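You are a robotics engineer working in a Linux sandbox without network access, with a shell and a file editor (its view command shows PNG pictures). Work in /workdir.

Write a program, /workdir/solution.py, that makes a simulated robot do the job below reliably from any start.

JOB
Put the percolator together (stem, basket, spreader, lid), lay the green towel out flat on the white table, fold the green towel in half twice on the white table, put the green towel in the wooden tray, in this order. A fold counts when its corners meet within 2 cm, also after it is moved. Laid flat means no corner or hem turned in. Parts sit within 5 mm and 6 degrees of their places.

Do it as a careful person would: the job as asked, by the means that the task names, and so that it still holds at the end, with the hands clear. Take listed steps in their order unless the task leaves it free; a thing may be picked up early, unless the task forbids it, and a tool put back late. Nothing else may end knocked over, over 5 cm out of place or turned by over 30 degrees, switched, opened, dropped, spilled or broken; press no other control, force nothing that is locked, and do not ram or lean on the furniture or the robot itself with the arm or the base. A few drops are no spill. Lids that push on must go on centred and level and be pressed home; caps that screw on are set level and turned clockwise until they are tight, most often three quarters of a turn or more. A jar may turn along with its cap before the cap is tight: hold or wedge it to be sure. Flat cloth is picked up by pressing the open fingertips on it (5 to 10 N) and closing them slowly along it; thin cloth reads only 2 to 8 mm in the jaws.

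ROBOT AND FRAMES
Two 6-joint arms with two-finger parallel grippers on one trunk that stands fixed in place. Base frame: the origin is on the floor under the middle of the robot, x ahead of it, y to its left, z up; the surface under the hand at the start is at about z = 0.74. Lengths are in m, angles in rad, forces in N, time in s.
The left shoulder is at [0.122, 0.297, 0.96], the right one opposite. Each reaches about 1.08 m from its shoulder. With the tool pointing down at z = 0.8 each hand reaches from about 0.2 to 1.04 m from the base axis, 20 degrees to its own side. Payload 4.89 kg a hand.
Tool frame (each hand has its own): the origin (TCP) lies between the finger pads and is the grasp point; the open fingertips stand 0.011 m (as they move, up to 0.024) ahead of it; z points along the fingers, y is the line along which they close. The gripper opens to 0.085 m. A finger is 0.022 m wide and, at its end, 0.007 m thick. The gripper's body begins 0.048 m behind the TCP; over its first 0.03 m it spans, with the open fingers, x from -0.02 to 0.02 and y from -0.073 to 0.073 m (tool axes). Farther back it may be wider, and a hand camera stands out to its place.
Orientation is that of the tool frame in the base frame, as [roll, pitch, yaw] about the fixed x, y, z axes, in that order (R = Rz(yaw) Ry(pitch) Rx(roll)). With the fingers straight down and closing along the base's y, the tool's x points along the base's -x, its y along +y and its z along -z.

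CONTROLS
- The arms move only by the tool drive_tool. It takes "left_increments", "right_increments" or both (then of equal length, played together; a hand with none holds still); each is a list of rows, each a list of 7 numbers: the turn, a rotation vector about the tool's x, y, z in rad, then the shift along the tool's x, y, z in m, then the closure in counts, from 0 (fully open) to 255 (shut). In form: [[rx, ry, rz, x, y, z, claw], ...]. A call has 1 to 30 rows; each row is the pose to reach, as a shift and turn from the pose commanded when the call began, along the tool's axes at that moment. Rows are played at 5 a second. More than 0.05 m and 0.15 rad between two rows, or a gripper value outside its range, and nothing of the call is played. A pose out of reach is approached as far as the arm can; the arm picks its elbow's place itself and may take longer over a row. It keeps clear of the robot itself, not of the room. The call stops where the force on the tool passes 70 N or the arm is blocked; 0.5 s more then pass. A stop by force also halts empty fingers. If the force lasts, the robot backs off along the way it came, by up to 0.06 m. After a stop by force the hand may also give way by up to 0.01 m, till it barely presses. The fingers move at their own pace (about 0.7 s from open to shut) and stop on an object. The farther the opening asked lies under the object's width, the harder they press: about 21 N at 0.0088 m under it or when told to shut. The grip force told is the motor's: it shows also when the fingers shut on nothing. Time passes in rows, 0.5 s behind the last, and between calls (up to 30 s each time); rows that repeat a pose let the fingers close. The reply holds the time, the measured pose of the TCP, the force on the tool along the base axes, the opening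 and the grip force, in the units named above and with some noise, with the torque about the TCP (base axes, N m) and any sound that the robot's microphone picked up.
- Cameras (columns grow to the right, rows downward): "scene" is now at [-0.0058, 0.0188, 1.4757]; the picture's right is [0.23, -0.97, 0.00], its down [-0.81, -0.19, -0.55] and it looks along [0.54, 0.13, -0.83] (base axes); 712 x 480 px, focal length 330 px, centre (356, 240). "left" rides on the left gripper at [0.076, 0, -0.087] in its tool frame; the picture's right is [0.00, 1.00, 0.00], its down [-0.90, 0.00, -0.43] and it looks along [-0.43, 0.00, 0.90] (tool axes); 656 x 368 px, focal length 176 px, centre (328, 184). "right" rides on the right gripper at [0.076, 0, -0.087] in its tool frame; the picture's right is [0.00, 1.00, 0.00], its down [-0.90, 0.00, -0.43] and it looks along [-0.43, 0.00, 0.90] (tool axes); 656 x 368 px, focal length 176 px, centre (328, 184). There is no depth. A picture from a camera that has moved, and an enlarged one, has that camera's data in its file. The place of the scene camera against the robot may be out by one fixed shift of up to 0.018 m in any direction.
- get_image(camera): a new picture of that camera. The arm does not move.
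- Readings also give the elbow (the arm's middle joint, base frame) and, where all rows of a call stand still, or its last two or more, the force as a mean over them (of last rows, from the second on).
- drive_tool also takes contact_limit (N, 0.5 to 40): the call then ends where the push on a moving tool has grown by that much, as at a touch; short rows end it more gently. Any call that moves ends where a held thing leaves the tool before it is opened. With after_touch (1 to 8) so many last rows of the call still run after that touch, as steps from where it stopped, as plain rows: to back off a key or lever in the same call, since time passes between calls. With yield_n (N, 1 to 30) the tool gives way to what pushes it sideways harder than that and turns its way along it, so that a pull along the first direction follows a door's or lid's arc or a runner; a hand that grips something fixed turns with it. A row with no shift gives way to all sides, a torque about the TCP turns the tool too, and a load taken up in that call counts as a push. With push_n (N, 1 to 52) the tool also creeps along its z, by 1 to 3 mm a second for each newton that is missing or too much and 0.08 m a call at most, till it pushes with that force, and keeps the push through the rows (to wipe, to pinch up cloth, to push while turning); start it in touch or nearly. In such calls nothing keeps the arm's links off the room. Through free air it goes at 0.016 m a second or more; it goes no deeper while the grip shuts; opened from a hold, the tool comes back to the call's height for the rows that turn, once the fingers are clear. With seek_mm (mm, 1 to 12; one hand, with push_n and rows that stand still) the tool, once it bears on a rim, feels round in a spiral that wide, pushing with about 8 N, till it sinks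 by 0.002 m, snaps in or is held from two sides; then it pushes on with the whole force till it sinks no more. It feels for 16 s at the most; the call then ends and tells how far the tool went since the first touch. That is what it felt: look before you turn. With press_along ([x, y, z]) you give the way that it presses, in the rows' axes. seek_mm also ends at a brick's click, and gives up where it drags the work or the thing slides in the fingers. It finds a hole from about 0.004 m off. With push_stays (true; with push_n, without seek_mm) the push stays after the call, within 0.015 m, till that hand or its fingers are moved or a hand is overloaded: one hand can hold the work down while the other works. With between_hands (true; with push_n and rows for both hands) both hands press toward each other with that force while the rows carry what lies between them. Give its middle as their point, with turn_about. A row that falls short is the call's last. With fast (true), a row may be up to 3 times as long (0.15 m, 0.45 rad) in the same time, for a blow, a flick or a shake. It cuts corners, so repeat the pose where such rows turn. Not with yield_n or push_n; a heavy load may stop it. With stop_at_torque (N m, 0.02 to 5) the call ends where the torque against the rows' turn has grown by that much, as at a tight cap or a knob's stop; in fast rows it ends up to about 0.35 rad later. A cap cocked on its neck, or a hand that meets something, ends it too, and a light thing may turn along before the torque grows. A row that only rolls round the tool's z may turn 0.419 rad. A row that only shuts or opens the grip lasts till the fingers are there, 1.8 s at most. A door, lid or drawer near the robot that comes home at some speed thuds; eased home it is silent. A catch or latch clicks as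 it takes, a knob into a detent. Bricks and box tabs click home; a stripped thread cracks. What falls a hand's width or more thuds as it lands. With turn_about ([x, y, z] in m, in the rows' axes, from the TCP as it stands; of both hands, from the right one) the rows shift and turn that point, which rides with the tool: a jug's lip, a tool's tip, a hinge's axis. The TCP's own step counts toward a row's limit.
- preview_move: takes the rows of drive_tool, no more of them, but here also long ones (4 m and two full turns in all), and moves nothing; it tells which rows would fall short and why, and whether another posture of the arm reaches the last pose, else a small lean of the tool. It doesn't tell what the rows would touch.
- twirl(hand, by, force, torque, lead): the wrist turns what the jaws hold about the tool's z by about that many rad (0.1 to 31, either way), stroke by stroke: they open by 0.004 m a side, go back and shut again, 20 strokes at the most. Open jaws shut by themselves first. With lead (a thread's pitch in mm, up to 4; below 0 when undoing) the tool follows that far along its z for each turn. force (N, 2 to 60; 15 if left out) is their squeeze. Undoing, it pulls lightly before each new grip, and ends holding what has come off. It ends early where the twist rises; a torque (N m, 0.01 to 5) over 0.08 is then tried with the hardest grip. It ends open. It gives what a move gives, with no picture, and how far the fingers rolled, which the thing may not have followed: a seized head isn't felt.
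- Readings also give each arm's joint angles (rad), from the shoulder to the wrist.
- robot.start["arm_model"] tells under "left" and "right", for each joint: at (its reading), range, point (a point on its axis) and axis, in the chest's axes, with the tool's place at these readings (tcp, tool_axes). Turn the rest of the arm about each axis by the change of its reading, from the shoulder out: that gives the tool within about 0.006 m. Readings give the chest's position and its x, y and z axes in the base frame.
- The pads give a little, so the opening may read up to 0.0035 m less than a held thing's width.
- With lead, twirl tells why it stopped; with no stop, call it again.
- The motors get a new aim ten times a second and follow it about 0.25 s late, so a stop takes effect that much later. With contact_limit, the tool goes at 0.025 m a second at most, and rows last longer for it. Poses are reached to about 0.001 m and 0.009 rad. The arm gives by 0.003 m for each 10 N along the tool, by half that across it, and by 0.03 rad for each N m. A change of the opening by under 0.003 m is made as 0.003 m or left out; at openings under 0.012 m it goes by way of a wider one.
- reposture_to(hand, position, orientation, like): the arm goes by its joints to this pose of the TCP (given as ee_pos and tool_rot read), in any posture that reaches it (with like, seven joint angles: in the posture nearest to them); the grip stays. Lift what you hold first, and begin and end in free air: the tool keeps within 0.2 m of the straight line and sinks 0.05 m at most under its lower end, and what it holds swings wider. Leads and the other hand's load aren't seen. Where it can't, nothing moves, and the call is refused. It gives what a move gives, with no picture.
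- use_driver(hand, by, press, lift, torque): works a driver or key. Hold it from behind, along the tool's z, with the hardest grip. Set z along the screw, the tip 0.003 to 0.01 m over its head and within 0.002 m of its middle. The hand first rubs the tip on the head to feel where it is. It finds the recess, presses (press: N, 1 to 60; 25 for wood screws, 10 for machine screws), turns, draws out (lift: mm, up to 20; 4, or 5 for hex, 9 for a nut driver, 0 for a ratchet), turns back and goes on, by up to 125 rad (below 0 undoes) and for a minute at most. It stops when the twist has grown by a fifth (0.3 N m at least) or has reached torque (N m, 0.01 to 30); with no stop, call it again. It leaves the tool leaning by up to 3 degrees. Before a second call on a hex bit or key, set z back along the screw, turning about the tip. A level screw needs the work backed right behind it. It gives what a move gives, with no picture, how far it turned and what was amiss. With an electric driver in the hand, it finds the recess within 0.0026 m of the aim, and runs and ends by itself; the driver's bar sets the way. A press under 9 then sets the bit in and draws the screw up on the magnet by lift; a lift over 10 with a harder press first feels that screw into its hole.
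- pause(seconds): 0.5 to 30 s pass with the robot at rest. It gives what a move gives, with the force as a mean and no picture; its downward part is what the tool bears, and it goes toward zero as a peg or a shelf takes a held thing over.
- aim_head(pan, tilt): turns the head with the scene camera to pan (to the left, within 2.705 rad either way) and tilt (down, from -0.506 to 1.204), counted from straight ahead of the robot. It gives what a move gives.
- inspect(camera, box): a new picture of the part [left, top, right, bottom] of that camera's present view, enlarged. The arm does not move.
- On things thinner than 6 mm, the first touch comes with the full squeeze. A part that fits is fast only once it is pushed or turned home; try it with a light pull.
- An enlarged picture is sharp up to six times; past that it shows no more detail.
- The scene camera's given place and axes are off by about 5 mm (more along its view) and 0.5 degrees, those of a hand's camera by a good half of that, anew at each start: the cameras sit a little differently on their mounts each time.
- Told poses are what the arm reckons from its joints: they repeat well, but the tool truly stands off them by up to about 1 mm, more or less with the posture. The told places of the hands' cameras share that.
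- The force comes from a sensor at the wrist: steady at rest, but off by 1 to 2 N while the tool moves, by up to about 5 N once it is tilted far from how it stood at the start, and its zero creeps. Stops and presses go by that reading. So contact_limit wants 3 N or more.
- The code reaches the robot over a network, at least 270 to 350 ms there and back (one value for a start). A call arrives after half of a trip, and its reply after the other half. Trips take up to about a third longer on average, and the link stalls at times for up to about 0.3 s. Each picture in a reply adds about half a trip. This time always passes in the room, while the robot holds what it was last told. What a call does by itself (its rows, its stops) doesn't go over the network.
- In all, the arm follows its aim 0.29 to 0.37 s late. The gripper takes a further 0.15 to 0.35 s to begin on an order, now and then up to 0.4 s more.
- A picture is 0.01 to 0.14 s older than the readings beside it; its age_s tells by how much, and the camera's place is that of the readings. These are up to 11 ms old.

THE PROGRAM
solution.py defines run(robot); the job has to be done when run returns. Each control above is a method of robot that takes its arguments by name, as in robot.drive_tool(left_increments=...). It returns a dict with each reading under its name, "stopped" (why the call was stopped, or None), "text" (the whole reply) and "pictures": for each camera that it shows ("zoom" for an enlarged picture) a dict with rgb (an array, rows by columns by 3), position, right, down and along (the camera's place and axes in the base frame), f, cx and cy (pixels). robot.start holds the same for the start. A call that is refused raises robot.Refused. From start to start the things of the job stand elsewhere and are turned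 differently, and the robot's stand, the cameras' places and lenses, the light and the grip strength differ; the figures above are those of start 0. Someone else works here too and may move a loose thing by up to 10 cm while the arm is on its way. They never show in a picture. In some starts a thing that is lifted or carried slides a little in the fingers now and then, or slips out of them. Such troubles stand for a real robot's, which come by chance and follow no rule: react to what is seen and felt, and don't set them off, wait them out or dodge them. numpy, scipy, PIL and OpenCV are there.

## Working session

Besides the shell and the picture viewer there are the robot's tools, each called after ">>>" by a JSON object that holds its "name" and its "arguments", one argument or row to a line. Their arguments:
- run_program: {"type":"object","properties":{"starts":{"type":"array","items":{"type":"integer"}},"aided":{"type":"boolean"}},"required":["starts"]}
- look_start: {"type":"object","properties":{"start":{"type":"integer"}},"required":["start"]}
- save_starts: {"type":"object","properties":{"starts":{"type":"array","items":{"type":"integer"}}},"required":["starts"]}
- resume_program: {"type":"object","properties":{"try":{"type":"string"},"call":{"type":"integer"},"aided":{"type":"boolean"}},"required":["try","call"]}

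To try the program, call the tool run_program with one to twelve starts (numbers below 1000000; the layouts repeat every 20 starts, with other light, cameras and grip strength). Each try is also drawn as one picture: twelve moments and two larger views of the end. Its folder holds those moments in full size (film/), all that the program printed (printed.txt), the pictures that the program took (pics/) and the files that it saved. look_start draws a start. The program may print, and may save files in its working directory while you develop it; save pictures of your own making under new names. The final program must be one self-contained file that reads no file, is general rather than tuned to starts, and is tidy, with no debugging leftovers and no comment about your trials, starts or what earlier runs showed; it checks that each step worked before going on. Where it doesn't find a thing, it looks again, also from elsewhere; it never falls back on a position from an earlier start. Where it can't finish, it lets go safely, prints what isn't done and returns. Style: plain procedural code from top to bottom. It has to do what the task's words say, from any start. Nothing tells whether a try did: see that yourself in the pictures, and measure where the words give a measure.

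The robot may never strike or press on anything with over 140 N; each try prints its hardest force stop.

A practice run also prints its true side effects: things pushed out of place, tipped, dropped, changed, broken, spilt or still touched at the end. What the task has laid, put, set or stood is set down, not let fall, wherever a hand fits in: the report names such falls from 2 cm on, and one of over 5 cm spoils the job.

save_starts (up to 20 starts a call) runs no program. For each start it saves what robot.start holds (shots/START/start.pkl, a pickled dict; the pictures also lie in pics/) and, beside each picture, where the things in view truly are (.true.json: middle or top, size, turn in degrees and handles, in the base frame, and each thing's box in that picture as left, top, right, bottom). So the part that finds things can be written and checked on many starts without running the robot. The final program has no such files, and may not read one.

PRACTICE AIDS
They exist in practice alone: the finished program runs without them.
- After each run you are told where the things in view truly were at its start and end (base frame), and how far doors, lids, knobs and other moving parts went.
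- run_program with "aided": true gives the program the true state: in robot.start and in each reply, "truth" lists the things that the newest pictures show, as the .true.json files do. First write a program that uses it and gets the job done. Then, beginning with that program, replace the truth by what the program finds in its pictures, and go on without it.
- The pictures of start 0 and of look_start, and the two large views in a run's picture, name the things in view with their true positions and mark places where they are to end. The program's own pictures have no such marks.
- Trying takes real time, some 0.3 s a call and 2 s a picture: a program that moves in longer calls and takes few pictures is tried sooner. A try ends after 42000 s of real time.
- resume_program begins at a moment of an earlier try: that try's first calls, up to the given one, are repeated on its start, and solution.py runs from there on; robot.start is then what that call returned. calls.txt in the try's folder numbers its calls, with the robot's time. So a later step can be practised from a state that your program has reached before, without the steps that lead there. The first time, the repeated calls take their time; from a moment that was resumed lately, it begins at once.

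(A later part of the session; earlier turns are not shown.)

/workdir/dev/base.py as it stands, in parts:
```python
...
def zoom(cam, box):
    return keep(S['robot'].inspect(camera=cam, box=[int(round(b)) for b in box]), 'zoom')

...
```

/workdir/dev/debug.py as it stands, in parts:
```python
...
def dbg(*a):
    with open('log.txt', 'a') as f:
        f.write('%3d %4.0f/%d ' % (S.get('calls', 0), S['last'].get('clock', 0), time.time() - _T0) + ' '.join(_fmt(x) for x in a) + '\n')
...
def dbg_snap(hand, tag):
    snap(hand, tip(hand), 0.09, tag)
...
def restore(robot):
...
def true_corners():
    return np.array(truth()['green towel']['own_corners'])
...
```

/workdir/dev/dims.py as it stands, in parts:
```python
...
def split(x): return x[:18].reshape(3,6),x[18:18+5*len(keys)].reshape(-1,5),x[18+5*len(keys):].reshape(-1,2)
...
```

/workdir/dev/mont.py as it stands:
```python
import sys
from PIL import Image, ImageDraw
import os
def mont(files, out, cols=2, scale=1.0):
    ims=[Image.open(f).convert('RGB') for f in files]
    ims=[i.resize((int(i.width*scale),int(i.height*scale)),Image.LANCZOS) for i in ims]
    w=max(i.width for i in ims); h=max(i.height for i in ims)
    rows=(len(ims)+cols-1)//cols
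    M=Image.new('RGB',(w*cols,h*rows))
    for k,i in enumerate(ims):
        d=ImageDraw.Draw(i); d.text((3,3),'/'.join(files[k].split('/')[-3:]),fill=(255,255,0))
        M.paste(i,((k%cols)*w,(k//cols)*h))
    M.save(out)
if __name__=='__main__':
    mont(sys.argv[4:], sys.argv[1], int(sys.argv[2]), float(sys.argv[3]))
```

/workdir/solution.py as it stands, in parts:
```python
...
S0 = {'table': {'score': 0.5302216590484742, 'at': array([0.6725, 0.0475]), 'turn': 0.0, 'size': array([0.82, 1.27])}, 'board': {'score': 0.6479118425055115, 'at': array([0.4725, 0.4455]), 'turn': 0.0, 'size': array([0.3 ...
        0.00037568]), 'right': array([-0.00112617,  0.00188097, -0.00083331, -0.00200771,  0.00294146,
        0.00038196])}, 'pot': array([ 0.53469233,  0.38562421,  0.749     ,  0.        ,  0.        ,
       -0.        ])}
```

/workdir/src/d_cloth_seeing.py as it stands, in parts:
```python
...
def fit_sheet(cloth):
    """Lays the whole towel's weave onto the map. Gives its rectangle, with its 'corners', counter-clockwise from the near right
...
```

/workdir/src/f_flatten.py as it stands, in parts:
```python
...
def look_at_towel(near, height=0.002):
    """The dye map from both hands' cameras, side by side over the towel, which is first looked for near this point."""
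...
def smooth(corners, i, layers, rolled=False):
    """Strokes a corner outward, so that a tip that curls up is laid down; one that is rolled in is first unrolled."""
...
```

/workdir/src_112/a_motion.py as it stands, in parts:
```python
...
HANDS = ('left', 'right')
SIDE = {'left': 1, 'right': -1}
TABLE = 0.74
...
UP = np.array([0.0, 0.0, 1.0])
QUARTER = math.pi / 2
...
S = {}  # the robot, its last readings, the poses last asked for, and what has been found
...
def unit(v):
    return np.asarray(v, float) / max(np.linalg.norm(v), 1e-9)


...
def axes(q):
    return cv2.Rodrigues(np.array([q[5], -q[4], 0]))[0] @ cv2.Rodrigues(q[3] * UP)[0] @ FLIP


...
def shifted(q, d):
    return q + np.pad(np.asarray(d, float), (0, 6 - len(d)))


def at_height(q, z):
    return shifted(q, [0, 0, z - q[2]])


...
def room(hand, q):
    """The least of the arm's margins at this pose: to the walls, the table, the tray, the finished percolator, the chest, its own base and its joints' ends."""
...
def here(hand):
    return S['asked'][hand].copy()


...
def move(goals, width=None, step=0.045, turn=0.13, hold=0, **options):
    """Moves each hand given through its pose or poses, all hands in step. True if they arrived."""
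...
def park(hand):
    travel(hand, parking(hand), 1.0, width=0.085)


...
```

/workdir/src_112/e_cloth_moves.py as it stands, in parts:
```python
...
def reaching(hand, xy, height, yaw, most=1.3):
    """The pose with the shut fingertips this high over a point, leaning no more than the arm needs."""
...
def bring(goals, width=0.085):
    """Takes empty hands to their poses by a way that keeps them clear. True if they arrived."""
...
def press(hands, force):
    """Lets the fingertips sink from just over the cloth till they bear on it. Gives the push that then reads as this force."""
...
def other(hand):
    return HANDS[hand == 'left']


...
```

View /workdir/tmp/b.png

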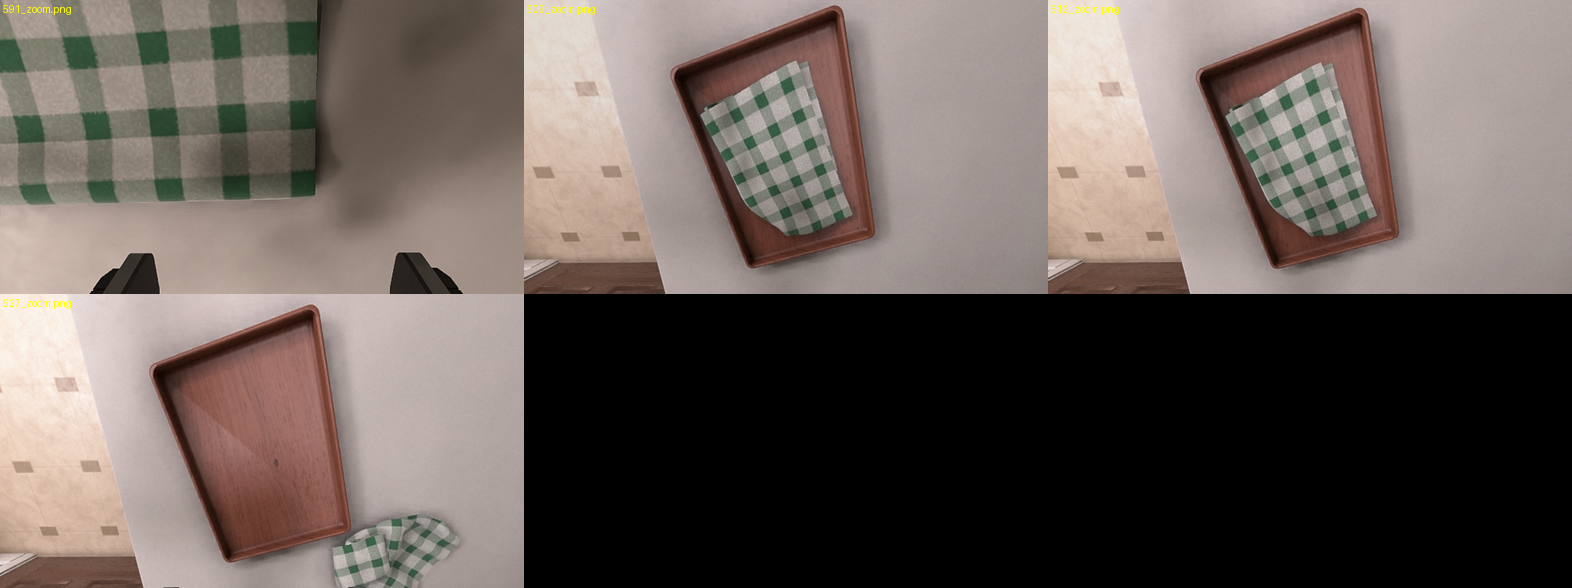

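View /workdir/tmp/a.png

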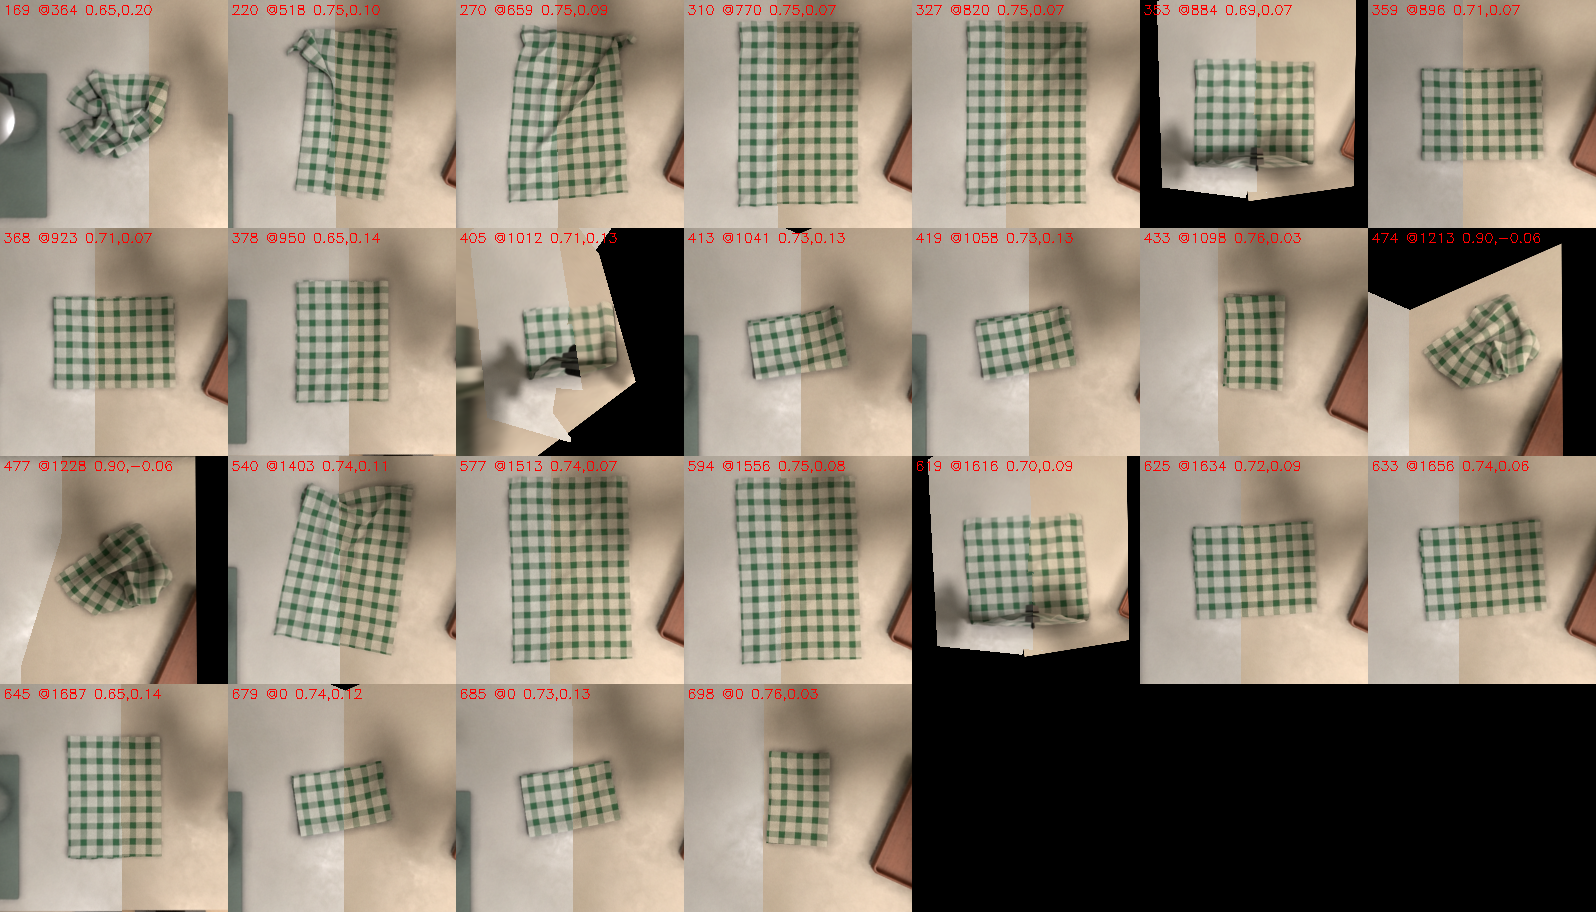

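```bash
cd /workdir && cat > tmp/callof.py <<'EOF'
import sys,glob,os
r,s=sys.argv[1].split('_'); d='/workdir/runs/%s_start%s'%(r,s)
P=sorted(int(os.path.basename(f).split('_')[0]) for f in glob.glob(d+'/pics/*zoom.png'))
C=[l.strip() for l in open(d+'/calls.txt') if 'inspect' in l]
print(len(P),len(C))
for k in sys.argv[2:]: print(k, C[P.index(int(k))])
EOF
python3 tmp/callof.py 113_248 431 432; python3 tmp/callof.py 112_242 365 366;  COLS=7 PX=228 python3 dev/replay.py 113_248 0.56 100 435| grep -v "near hem" | sed 's/c0:[0-9]* z-740//g' | cut -c1-120; COLS=7 PX=228 python3 dev/replay.py 112_242 0.56 100 370| grep -v "near hem" | sed 's/c0:[0-9]* z-740//g' | cut -c1-120; cat src/e_cloth_moves.py | sed -n 1,150p; grep -h "  sheet" runs/09[7-9]_*/log.txt runs/105_*/log.txt | grep -o "c[0-3]: *[0-9]* z *[0-9]* b[0-9.]*" | sed 's/z */z /; s/ b/ /; s/c.: */ /' | awk '{z=$3; k=(z<4)?"a<4":(z<8)?"b<8":(z<12)?"c<12":(z<16)?"d<16":"e>=16"; n[k]++; s[k]+=$4; if($4>0.3)m[k]++} END{for(k in n)print k,n[k],s[k]/n[k],m[k]}' | sort
```

```text
89 89
431 378 991.6 s inspect
432 379 992.1 s inspect
82 82
365 315 814.5 s inspect
366 316 815.0 s inspect
LOOK 147 340.1 spread 0.28
  pack #0 [211. 222. 176. 188.] fill 0.988
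LOOK 204 491.3 spread 0.66
LOOK 207 499.5 spread 0.65
LOOK 257 656.0 spread 0.55
LOOK 306 799.2 spread 0.79
LOOK 345 908.8 spread 0.91
  sheet  b0.52 h0.24 s13 |  b0.15 h0.42 s28 |  b0.91 h0.64 s11 |  b0.01 h0.12 s15 | None None
LOOK 363 959.6 spread 0.92
  sheet  b0.31 h0.14 s13 |  b0.09 h0.29 s26 |  b0.88 h0.55 s 8 |  b0.00 h0.08 s14 | None None
LOOK 402 1054.2 spread 0.89
  sheet  b0.18 h0.21 s22 |  b0.49 h0.20 s12 |  b0.00 h0.02 s 1 |  b0.13 h0.17 s26 | None None
LOOK 419 1110.2 spread 0.93
  sheet  b0.13 h0.15 s 9 |  b0.69 h0.30 s12 |  b0.00 h0.04 s 0 |  b0.42 h0.28 s20 | None None
LOOK 431 1141.5 spread 0.92
  sheet  b0.12 h0.15 s12 |  b0.63 h0.27 s13 |  b0.00 h0.04 s-1 |  b0.22 h0.17 s19 | None None
LOOK 146 323.1 spread 0.28
  pack #0 [213. 219. 174. 184.] fill 0.980
LOOK 194 452.7 spread 0.34
  pack #0 [293. 205. 166. 173.] fill 1.124
LOOK 197 464.3 spread 0.34
  pack #0 [283. 197. 165. 189.] fill 1.114
LOOK 248 615.4 spread 0.84
LOOK 288 736.2 spread 0.93
  sheet  b0.02 h0.08 s 6 |  b0.93 h0.64 s24 |  b0.04 h0.07 s 8 |  b0.04 h0.05 s15 | None None
LOOK 307 793.6 spread 0.94
  sheet  b0.01 h0.09 s 4 |  b0.93 h0.66 s20 |  b0.03 h0.09 s 8 |  b0.04 h0.14 s15 | None None
LOOK 346 894.1 spread 0.93
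  sheet  b0.93 h0.62 s 3 |  b0.00 h0.04 s12 |  b0.05 h0.05 s 8 |  b0.09 h0.32 s26 | None None
LOOK 365 956.3 spread 0.94
  sheet  b0.42 h0.18 s-3 |  b0.00 h0.04 s12 |  b0.03 h0.09 s 7 |  b0.10 h0.18 s16 | None None


# ---------------------------------------------------------------- handling cloth
# A hold tells how the cloth is carried: 'way' is the bearing along which it would be laid down, with the cloth
# trailing behind; 'hands' gives each hand's distance to the left of that line, and its yaw counted from it.

SHUT = fingertips(0)


def pointing(xy, height, yaw, lean):
    """The pose with the shut fingertips this high over a point."""
    q = pose(xy, TABLE + height, yaw, lean)
    return shifted(q, -SHUT * axes(q)[:, 2])


def reaching(hand, xy, height, yaw, most=1.3):
    """The pose with the shut fingertips this high over a point, leaning no more than the arm needs."""
    away, best = unit(xy - np.array([0.06, 0.42 * SIDE[hand]])), (-9, None)
    for lean in np.arange(0, most + 0.01, 0.13):
        q = pointing(xy, height, yaw, lean * away * (1 if apart(xy, [0.06, 0.42 * SIDE[hand]]) > 0.45 else -1))
        best = max(best, (room(hand, q), q), key=lambda b: b[0])
        if best[0] >= 0.025:
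            break
    return best[1]


def tip(hand):
    return here(hand)[:3] + SHUT * axes(here(hand))[:, 2]


def holding(hold, middle, height, way, most=1.3):
    """The hands' poses in a hold, as far as their wrists can roll."""
    poses = {}
    for h, (beside, yaw) in hold['hands'].items():
        xy = middle + beside * perp(heading(way))
        swing = arm_points(h, pose(xy, TABLE))[4]
        poses[h] = reaching(h, xy, height, np.clip(way + yaw, swing - 2.85, swing + 2.85) if abs(way + yaw - swing) < 3.7 else way + yaw, most)
    return poses


def present_hold(hands, way):
    middle = np.mean([tip(h)[:2] for h in hands], 0)
    return {'way': way, 'middle': middle, 'hands': {h: ((tip(h)[:2] - middle) @ perp(heading(way)), here(h)[3] - way) for h in hands}}


def reverse(hold):
    return dict(hold, way=hold['way'] + np.pi, hands={h: (-beside, yaw - np.pi) for h, (beside, yaw) in hold['hands'].items()})


def lay_profile(length, last):
    """Distances still to go and heights, for laying down cloth that hangs this long: it brushes the table, and is then paid out."""
    rest = (length - 0.047 - last) / 0.88
    steps = [(rest + 0.14, length + 0.02), (rest + 0.12, length), (rest + 0.06, length - 0.017), (rest, length - 0.047)]
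    return steps + [(rest * t, last + 0.88 * rest * t) for t in (0.67, 0.33, 0)]


def plan_lay(holds, length, width, wish, last):
    """The best of these holds, with the way and the end point for laying cloth on the bare table, and the poses that do it.
    wish gives a further cost for the laid cloth's middle and way."""
    profile, options = lay_profile(length, last), []
    widest = max(width, *(2 * abs(beside) for beside, _ in holds[0]['hands'].values()))
    ends = np.mgrid[0.3:0.95:0.025, -0.5:0.6:0.02].reshape(2, -1).T
    along, across = [t.reshape(-1, 1) for t in np.mgrid[0:1:9j, -0.5:0.5:7j]]
    for way in np.arange(24) * np.pi / 12:
        u = heading(way)
        clear = clear_of_things(ends[:, None] + across * width * perp(u) + (0.035 - along * (length + 0.035)) * u).min(1)
        swept = ends[:, None] + across * widest * perp(u) - along * profile[0][0] * u
        off = np.minimum(np.linalg.norm(swept - S['pot'][:2], axis=2) - 0.1, inset(S['table'], swept) - 0.01).min(1)
        cost = 30 * np.maximum(0, 0.025 - clear) + 30 * np.maximum(0, -off) + 2 * np.maximum(0, -clear_of_things(swept).min(1)) + wish(ends - length / 2 * u, way)
        for hold in holds:
            turn = wrap(way - hold['way'])
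            options += [(cost[k] + 0.03 * abs(turn), hold, hold['way'] + turn, ends[k]) for k in np.argsort(cost)[:60:4]]
    best = (np.inf,)
    for cost, hold, way, end in sorted(options, key=lambda o: o[0]):
        if cost >= best[0]:
            break
        start, keys = end - profile[0][0] * heading(way), []
        steps = [(end - s * heading(way), height, way, 1.3 if s else 0.53) for s, height in profile]
        steps[:0] = [(hold['middle'] + t * (start - hold['middle']), profile[0][1], hold['way'] + t * (way - hold['way'])) for t in (0.2, 0.4, 0.6, 0.8)]
        for step in steps[::-1]:
            keys.insert(0, holding(hold, *step))
            cost += 30 * max(0, 0.02 - margin(keys[0])) + (0.02 if keys[1:] else 0.5) * max(np.hypot(*q[4:]) for q in keys[0].values())
            if cost >= best[0]:
                break
        else:
            best = (cost, keys, end, way)
    return best


def routes_to(goals):
    """Ways for empty hands to reach their poses, the plainest first: together, one after the other, or after backing away from each other."""
    high, rest = [{h: at_height(q, max(q[2], 1.0)) for h, q in poses.items()} for poses in (goals, {h: here(h) for h in goals})]
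    yield from ([goals], [rest, high, goals])
    aside, orders = {h: parking(h) for h in goals}, (HANDS, HANDS[::-1])
    for steps in ([high, high], [aside, high, high], [aside, aside, high, high]):
        yield from ([rest] + [{h: step[h]} for h, step in zip(2 * order, steps) if h in goals] + [goals] for order in orders)
    for k, d in enumerate(np.random.default_rng(0).uniform([-0.35, -0.25, 0], [0.1, 0.25, 0.12], (400, 2, 3))):
        order = [h for h in orders[k % 2] if h in goals]
        yield [{h: shifted(here(h), back)} for h, back in zip(order, d[:1 + (k > 150)])] + [{h: aside[h]} for h in order] + [high, goals]


def bring(goals, width=0.085):
    """Takes empty hands to their poses by a way that keeps them clear. True if they arrived."""
    low = {h: at_height(here(h), TABLE + 0.12) for h in goals if here(h)[2] < TABLE + 0.12}
    if low and margin(low) > -0.008:
        move(low)
    most, best = -0.008, None
    for k, legs in enumerate(routes_to(goals)):
        now, least, keys = {h: here(h) for h in goals}, 0.015, []
        for leg in legs:
            for t in np.arange(1, 9 if leg is not goals else 8) / 8:
                least = min(least, margin({**now, **{h: now[h] + t * (q - now[h]) for h, q in leg.items()}})) if least > most else least
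            keys.append(now := {**now, **leg})
        if least > most:
            most, best = least, keys
        if most >= (0.015 if k < 7 else 0.002):
            break
    return bool(best) and follow(best, width=width)


def press(hands, force):
    """Lets the fingertips sink from just over the cloth till they bear on it. Gives the push that then reads as this force."""
    idle = {h: np.clip(S['last'][h + '_force'][2], -2, 2) for h in hands}
    push = float(force + max(idle.values()))
    for _ in range(4):
        move({h: here(h) for h in hands}, hold=4, push_n=min(push, 9))
        dbg('    press', push, *[(h, idle[h], S['last'][h + '_force'][2], '%.4f' % here(h)[2]) for h in hands])
        if all(S['last'][h + '_force'][2] > min(push, 9) - 2 for h in hands):
            break
    return push


def pinch(hand, q, width, force, floor=TABLE, toward=(0.0, 0.0)):
    """Presses the open fingertips on the cloth and closes them slowly along it; the finger on the side toward stays where it is."""
    if move({hand: [at_height(q, floor + 0.07), at_height(q, floor + fingertips(width) + 0.005)]}, width=width, step=0.025):
        force = press([hand], force)
        for _ in range(4):
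            if play({hand: [(shifted(here(hand), (width - w) / 2 * np.array(toward)), w) for w in (*np.arange(width, 0.019, -0.0065), 0.016)]}, push_n=force):
                break
            width = opening(hand)
        for _ in range(2):
            if move({hand: shifted(here(hand), 0.3 * opening(hand) * np.array(toward))}, width=0.0, push_n=force):
                break
    dbg_pinched([hand])


def has_cloth(*hands):
    return all(0.0012 < opening(h) < 0.025 for h in hands)


a<4 360 0.0839167 26
b<8 88 0.0378409 1
c<12 44 0.137955 6
d<16 10 0.306 5
e>=16 14 0.309286 5
```

```bash
cd /workdir && cat > dev/r13.py <<'EOF'

def iron(corners, i, seconds, force):
    out = unit(unit(corners[i] - corners[i - 1]) + unit(corners[i] - corners[i - 3]))
    stroke = [(-0.055, 0.025), (-0.04, 0.004), (-0.009, 0.003), (-0.009, 0.05)]
    ways = [(h, [reaching(h, corners[i] + s * out, height, yaw, 0.53) for s, height in stroke]) for h in HANDS for yaw in (-QUARTER, QUARTER)]
    hand, keys = max(ways, key=lambda t: min(0.025, *(room(t[0], q) for q in t[1])) + 0.005 * SIDE[t[0]] * out[1] - 0.001 * SIDE[t[0]] * t[1][0][3])
    keys = [shifted(q, np.abs(axes(q)[2]) @ [0.011, 0.007, 0] * UP) for q in keys]
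    park(other(hand))
    bring({hand: at_height(keys[0], TABLE + 0.08)}, 0.0)
    dbg_snap(hand, 'before')
    move({hand: keys[:-1]}, step=0.012)
    push = press([hand], force)
    move({hand: here(hand)}, hold=25, push_n=push)
    dbg_snap(hand, 'iron')
    S['robot'].pause(seconds=seconds)
    move({hand: keys[-1]})
    dbg_snap(hand, 'after')

def run(robot):
    S0['mount'] = {h: np.zeros(6) for h in HANDS}
    restore(robot)
    def state(tag):
        sheet = fit_sheet(look_at_towel(S['spot'])); dbg('STATE', tag, '#%d' % S['n']); return sheet
    sheet = state('first')
    i = np.linalg.norm(sheet['corners'] - true_corners()[true_corners()[:, 2].argmax(), :2], axis=1).argmin()
    dbg('corner', i)
    smooth(sheet['corners'], i, 1); sheet = state('stroke')
    smooth(sheet['corners'], i, 1, True); sheet = state('rolled')
    iron(sheet['corners'], i, 10, 20); sheet = state('iron')
    smooth(sheet['corners'], i, 1); sheet = state('stroke')
EOF
sed -i 's/^LIMIT = .*/LIMIT = 9000/' dev/debug.py; python3 dev/build.py dev dev/r13.py runs/116_start148/shot035.pkl
```

```text
2116 lines
unused: ['begin', 'survey', 'assemble', 'lay_flat', 'first_fold', 'second_fold', 'put_away']
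```

>>> {"name": "resume_program", "arguments": {
  "try": "113_start248",
  "call": 379,
  "aided": true
}}

```text
start 248: the program ran to its end; ended at 1110 s after 42 calls; force stops 0; side effects: none; picture: runs/117_start248/film.png
truly, at the start (base frame, m): pump stem middle [0.787, 0.689, 0.811], turned 74.0 degrees; coffee basket middle [0.643, 0.685, 0.769], turned 94.0 degrees; spreader disc middle [0.496, 0.708, 0.757], turned -25.0 degrees; percolator lid middle [0.466, 0.507, 0.767], turned -52.0 degrees; green towel middle [0.691, 0.305, 0.757], its own corners [[0.668, 0.431, 0.741], [0.603, 0.334, 0.741], [0.771, 0.244, 0.741], [0.737, 0.423, 0.741]], 31% lying open; white table top [0.825, 0.195, 0.74], turned -90.0 degrees; linen tray top [0.609, -0.187, 0.745], turned -79.0 degrees; percolator pot middle [0.696, 0.535, 0.814], turned -90.0 degrees; draining board middle [0.625, 0.595, 0.744], turned -90.0 degrees; wooden tray middle [0.609, -0.187, 0.754], turned -79.0 degrees
truly, at the end (base frame, m): percolator lid middle [0.684, 0.534, 0.89], turned -50.0 degrees; green towel middle [0.747, 0.151, 0.741], its own corners [[0.519, -0.001, 0.742], [0.963, 0.018, 0.757], [0.975, 0.3, 0.741], [0.521, 0.294, 0.741]], 100% lying open; white table top [0.825, 0.195, 0.74], turned -90.0 degrees; linen tray top [0.609, -0.187, 0.745], turned -79.0 degrees; percolator pot middle [0.695, 0.534, 0.814], turned -90.0 degrees; draining board middle [0.625, 0.595, 0.744], turned -90.0 degrees; wooden tray middle [0.609, -0.187, 0.754], turned -79.0 degrees
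```

```bash
cd /workdir; grep -v "near hem" runs/117_start248/log.txt | cut -c1-170; python3 dev/mont.py tmp/a.png 3 0.8 runs/117_start248/peek*.png
```

```text
  6  996/2914   sheet c0: 2 z 2 b0.12 h0.15 s12 | c1:12 z17 b0.62 h0.27 s12 | c2: 5 z 1 b0.00 h0.03 s-1 | c3:11 z 1 b0.13 h0.17 s18 | 1.000 0.757
  6  996/2914 STATE first #2
  6  996/2914 corner 1
  9 1008/2926     peek01 smoothed [[516,1,742],[959,16,757],[975,298,741],[520,295,741]] open 1.000 top 0.757 d01,02,03,12,13,23 (443 546 294 282 520 455)
 13 1016/2934   sheet c0: 2 z 2 b0.11 h0.15 s12 | c1:12 z17 b0.60 h0.26 s12 | c2: 6 z 1 b0.00 h0.03 s 0 | c3:11 z 1 b0.10 h0.19 s18 | 1.000 0.757
 13 1016/2934 STATE stroke #5
 17 1036/2955     peek02 smoothed [[516,1,742],[959,16,757],[975,298,741],[520,295,741]] open 1.000 top 0.757 d01,02,03,12,13,23 (443 546 294 282 520 455)
 21 1044/2962   sheet c0: 2 z 2 b0.13 h0.15 s12 | c1:12 z17 b0.64 h0.28 s12 | c2: 5 z 1 b0.00 h0.02 s 0 | c3:11 z 1 b0.11 h0.17 s18 | 1.000 0.757
 21 1044/2962 STATE rolled #8
 24 1057/2972     peek03 before [[516,1,742],[959,16,757],[975,298,741],[520,295,741]] open 1.000 top 0.757 d01,02,03,12,13,23 (443 546 294 282 520 455)
 26 1062/2981     press 19.500 (right -0.500 8.700 0.7655)
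 28 1068/2997     peek04 iron [[519,-1,742],[976,11,746],[975,300,741],[521,294,741]] open 1.000 top 0.748 d01,02,03,12,13,23 (457 546 295 289 535 454)
 31 1081/3027     peek05 after [[519,-1,742],[963,18,757],[975,300,741],[521,294,741]] open 1.000 top 0.757 d01,02,03,12,13,23 (444 546 295 282 521 454)
 35 1089/3035   sheet c0: 2 z 2 b0.14 h0.17 s10 | c1:11 z17 b0.48 h0.20 s14 | c2: 6 z 1 b0.00 h0.05 s 0 | c3:12 z 1 b0.23 h0.18 s18 | 1.000 0.757
 35 1089/3035 STATE iron #13
 38 1101/3047     peek06 smoothed [[519,-1,742],[963,18,757],[975,300,741],[521,294,741]] open 1.000 top 0.757 d01,02,03,12,13,23 (444 546 295 282 521 454)
 42 1109/3054   sheet c0: 2 z 2 b0.14 h0.16 s10 | c1:11 z17 b0.58 h0.24 s14 | c2: 6 z 1 b0.00 h0.04 s 0 | c3:12 z 1 b0.13 h0.19 s18 | 1.000 0.757
 42 1109/3054 STATE stroke #16
 42 1109/3054 real time 3054
```

View /workdir/tmp/a.png

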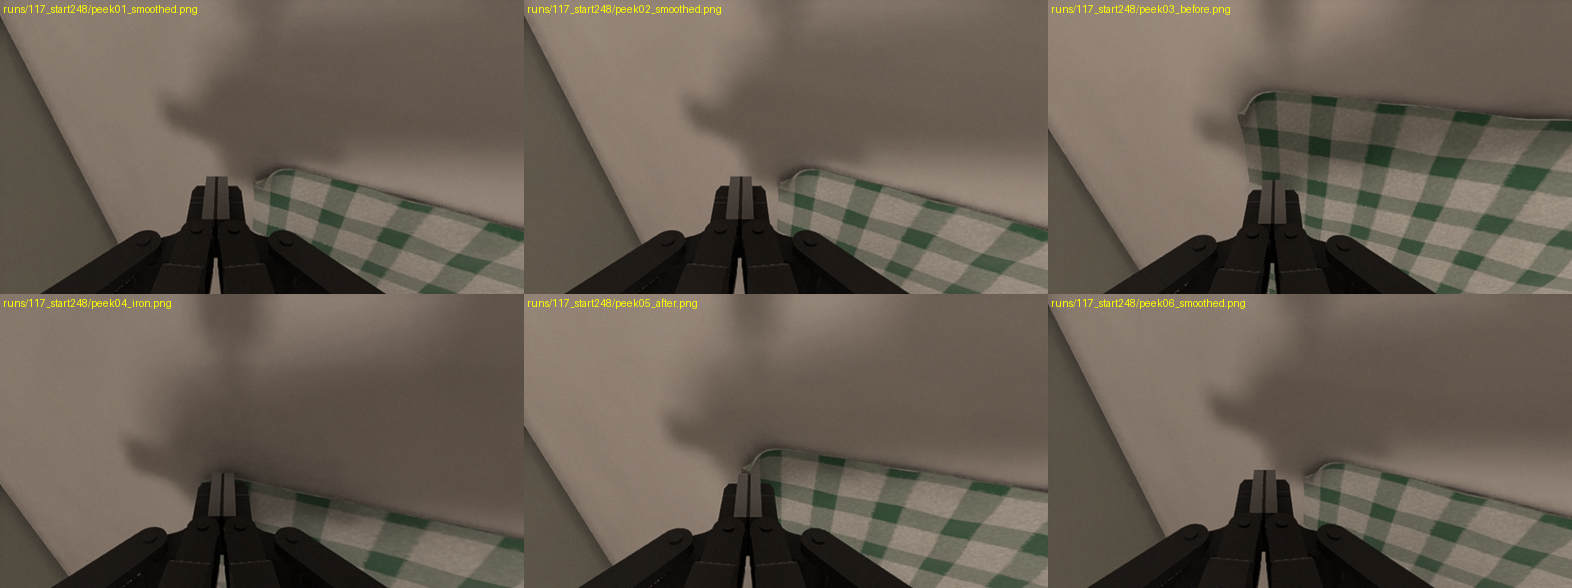

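```bash
cd /workdir && python3 dev/build.py final && diff tmp/final_112.py solution.py; cp solution.py tmp/final_118.py; rm -rf src_118; cp -r src src_118; grep -nE "dbg|open\(|pickle|truth" solution.py
```

```text
1964 lines
unused: []
713a714
>         S['pot'] = pot
719a721,722
>         if name == 'spreader' and here('left')[2] > aims[2][2] - 0.002:
>             move({'left': aims[3]}, step=0.001, contact_limit=4)
754c757,759
<         if sits is None:
---
>         if sits is None and name != 'stem' and (home or name == 'lid'):
>             crooked = locate(name, seat_of(name, 0.02), rise=0.025)
>         if sits is None and (crooked is None or name != 'lid'):
759,760d763
<         if home and name != 'stem':
<             crooked = locate(name, seat_of(name, 0.02), rise=0.025)
```

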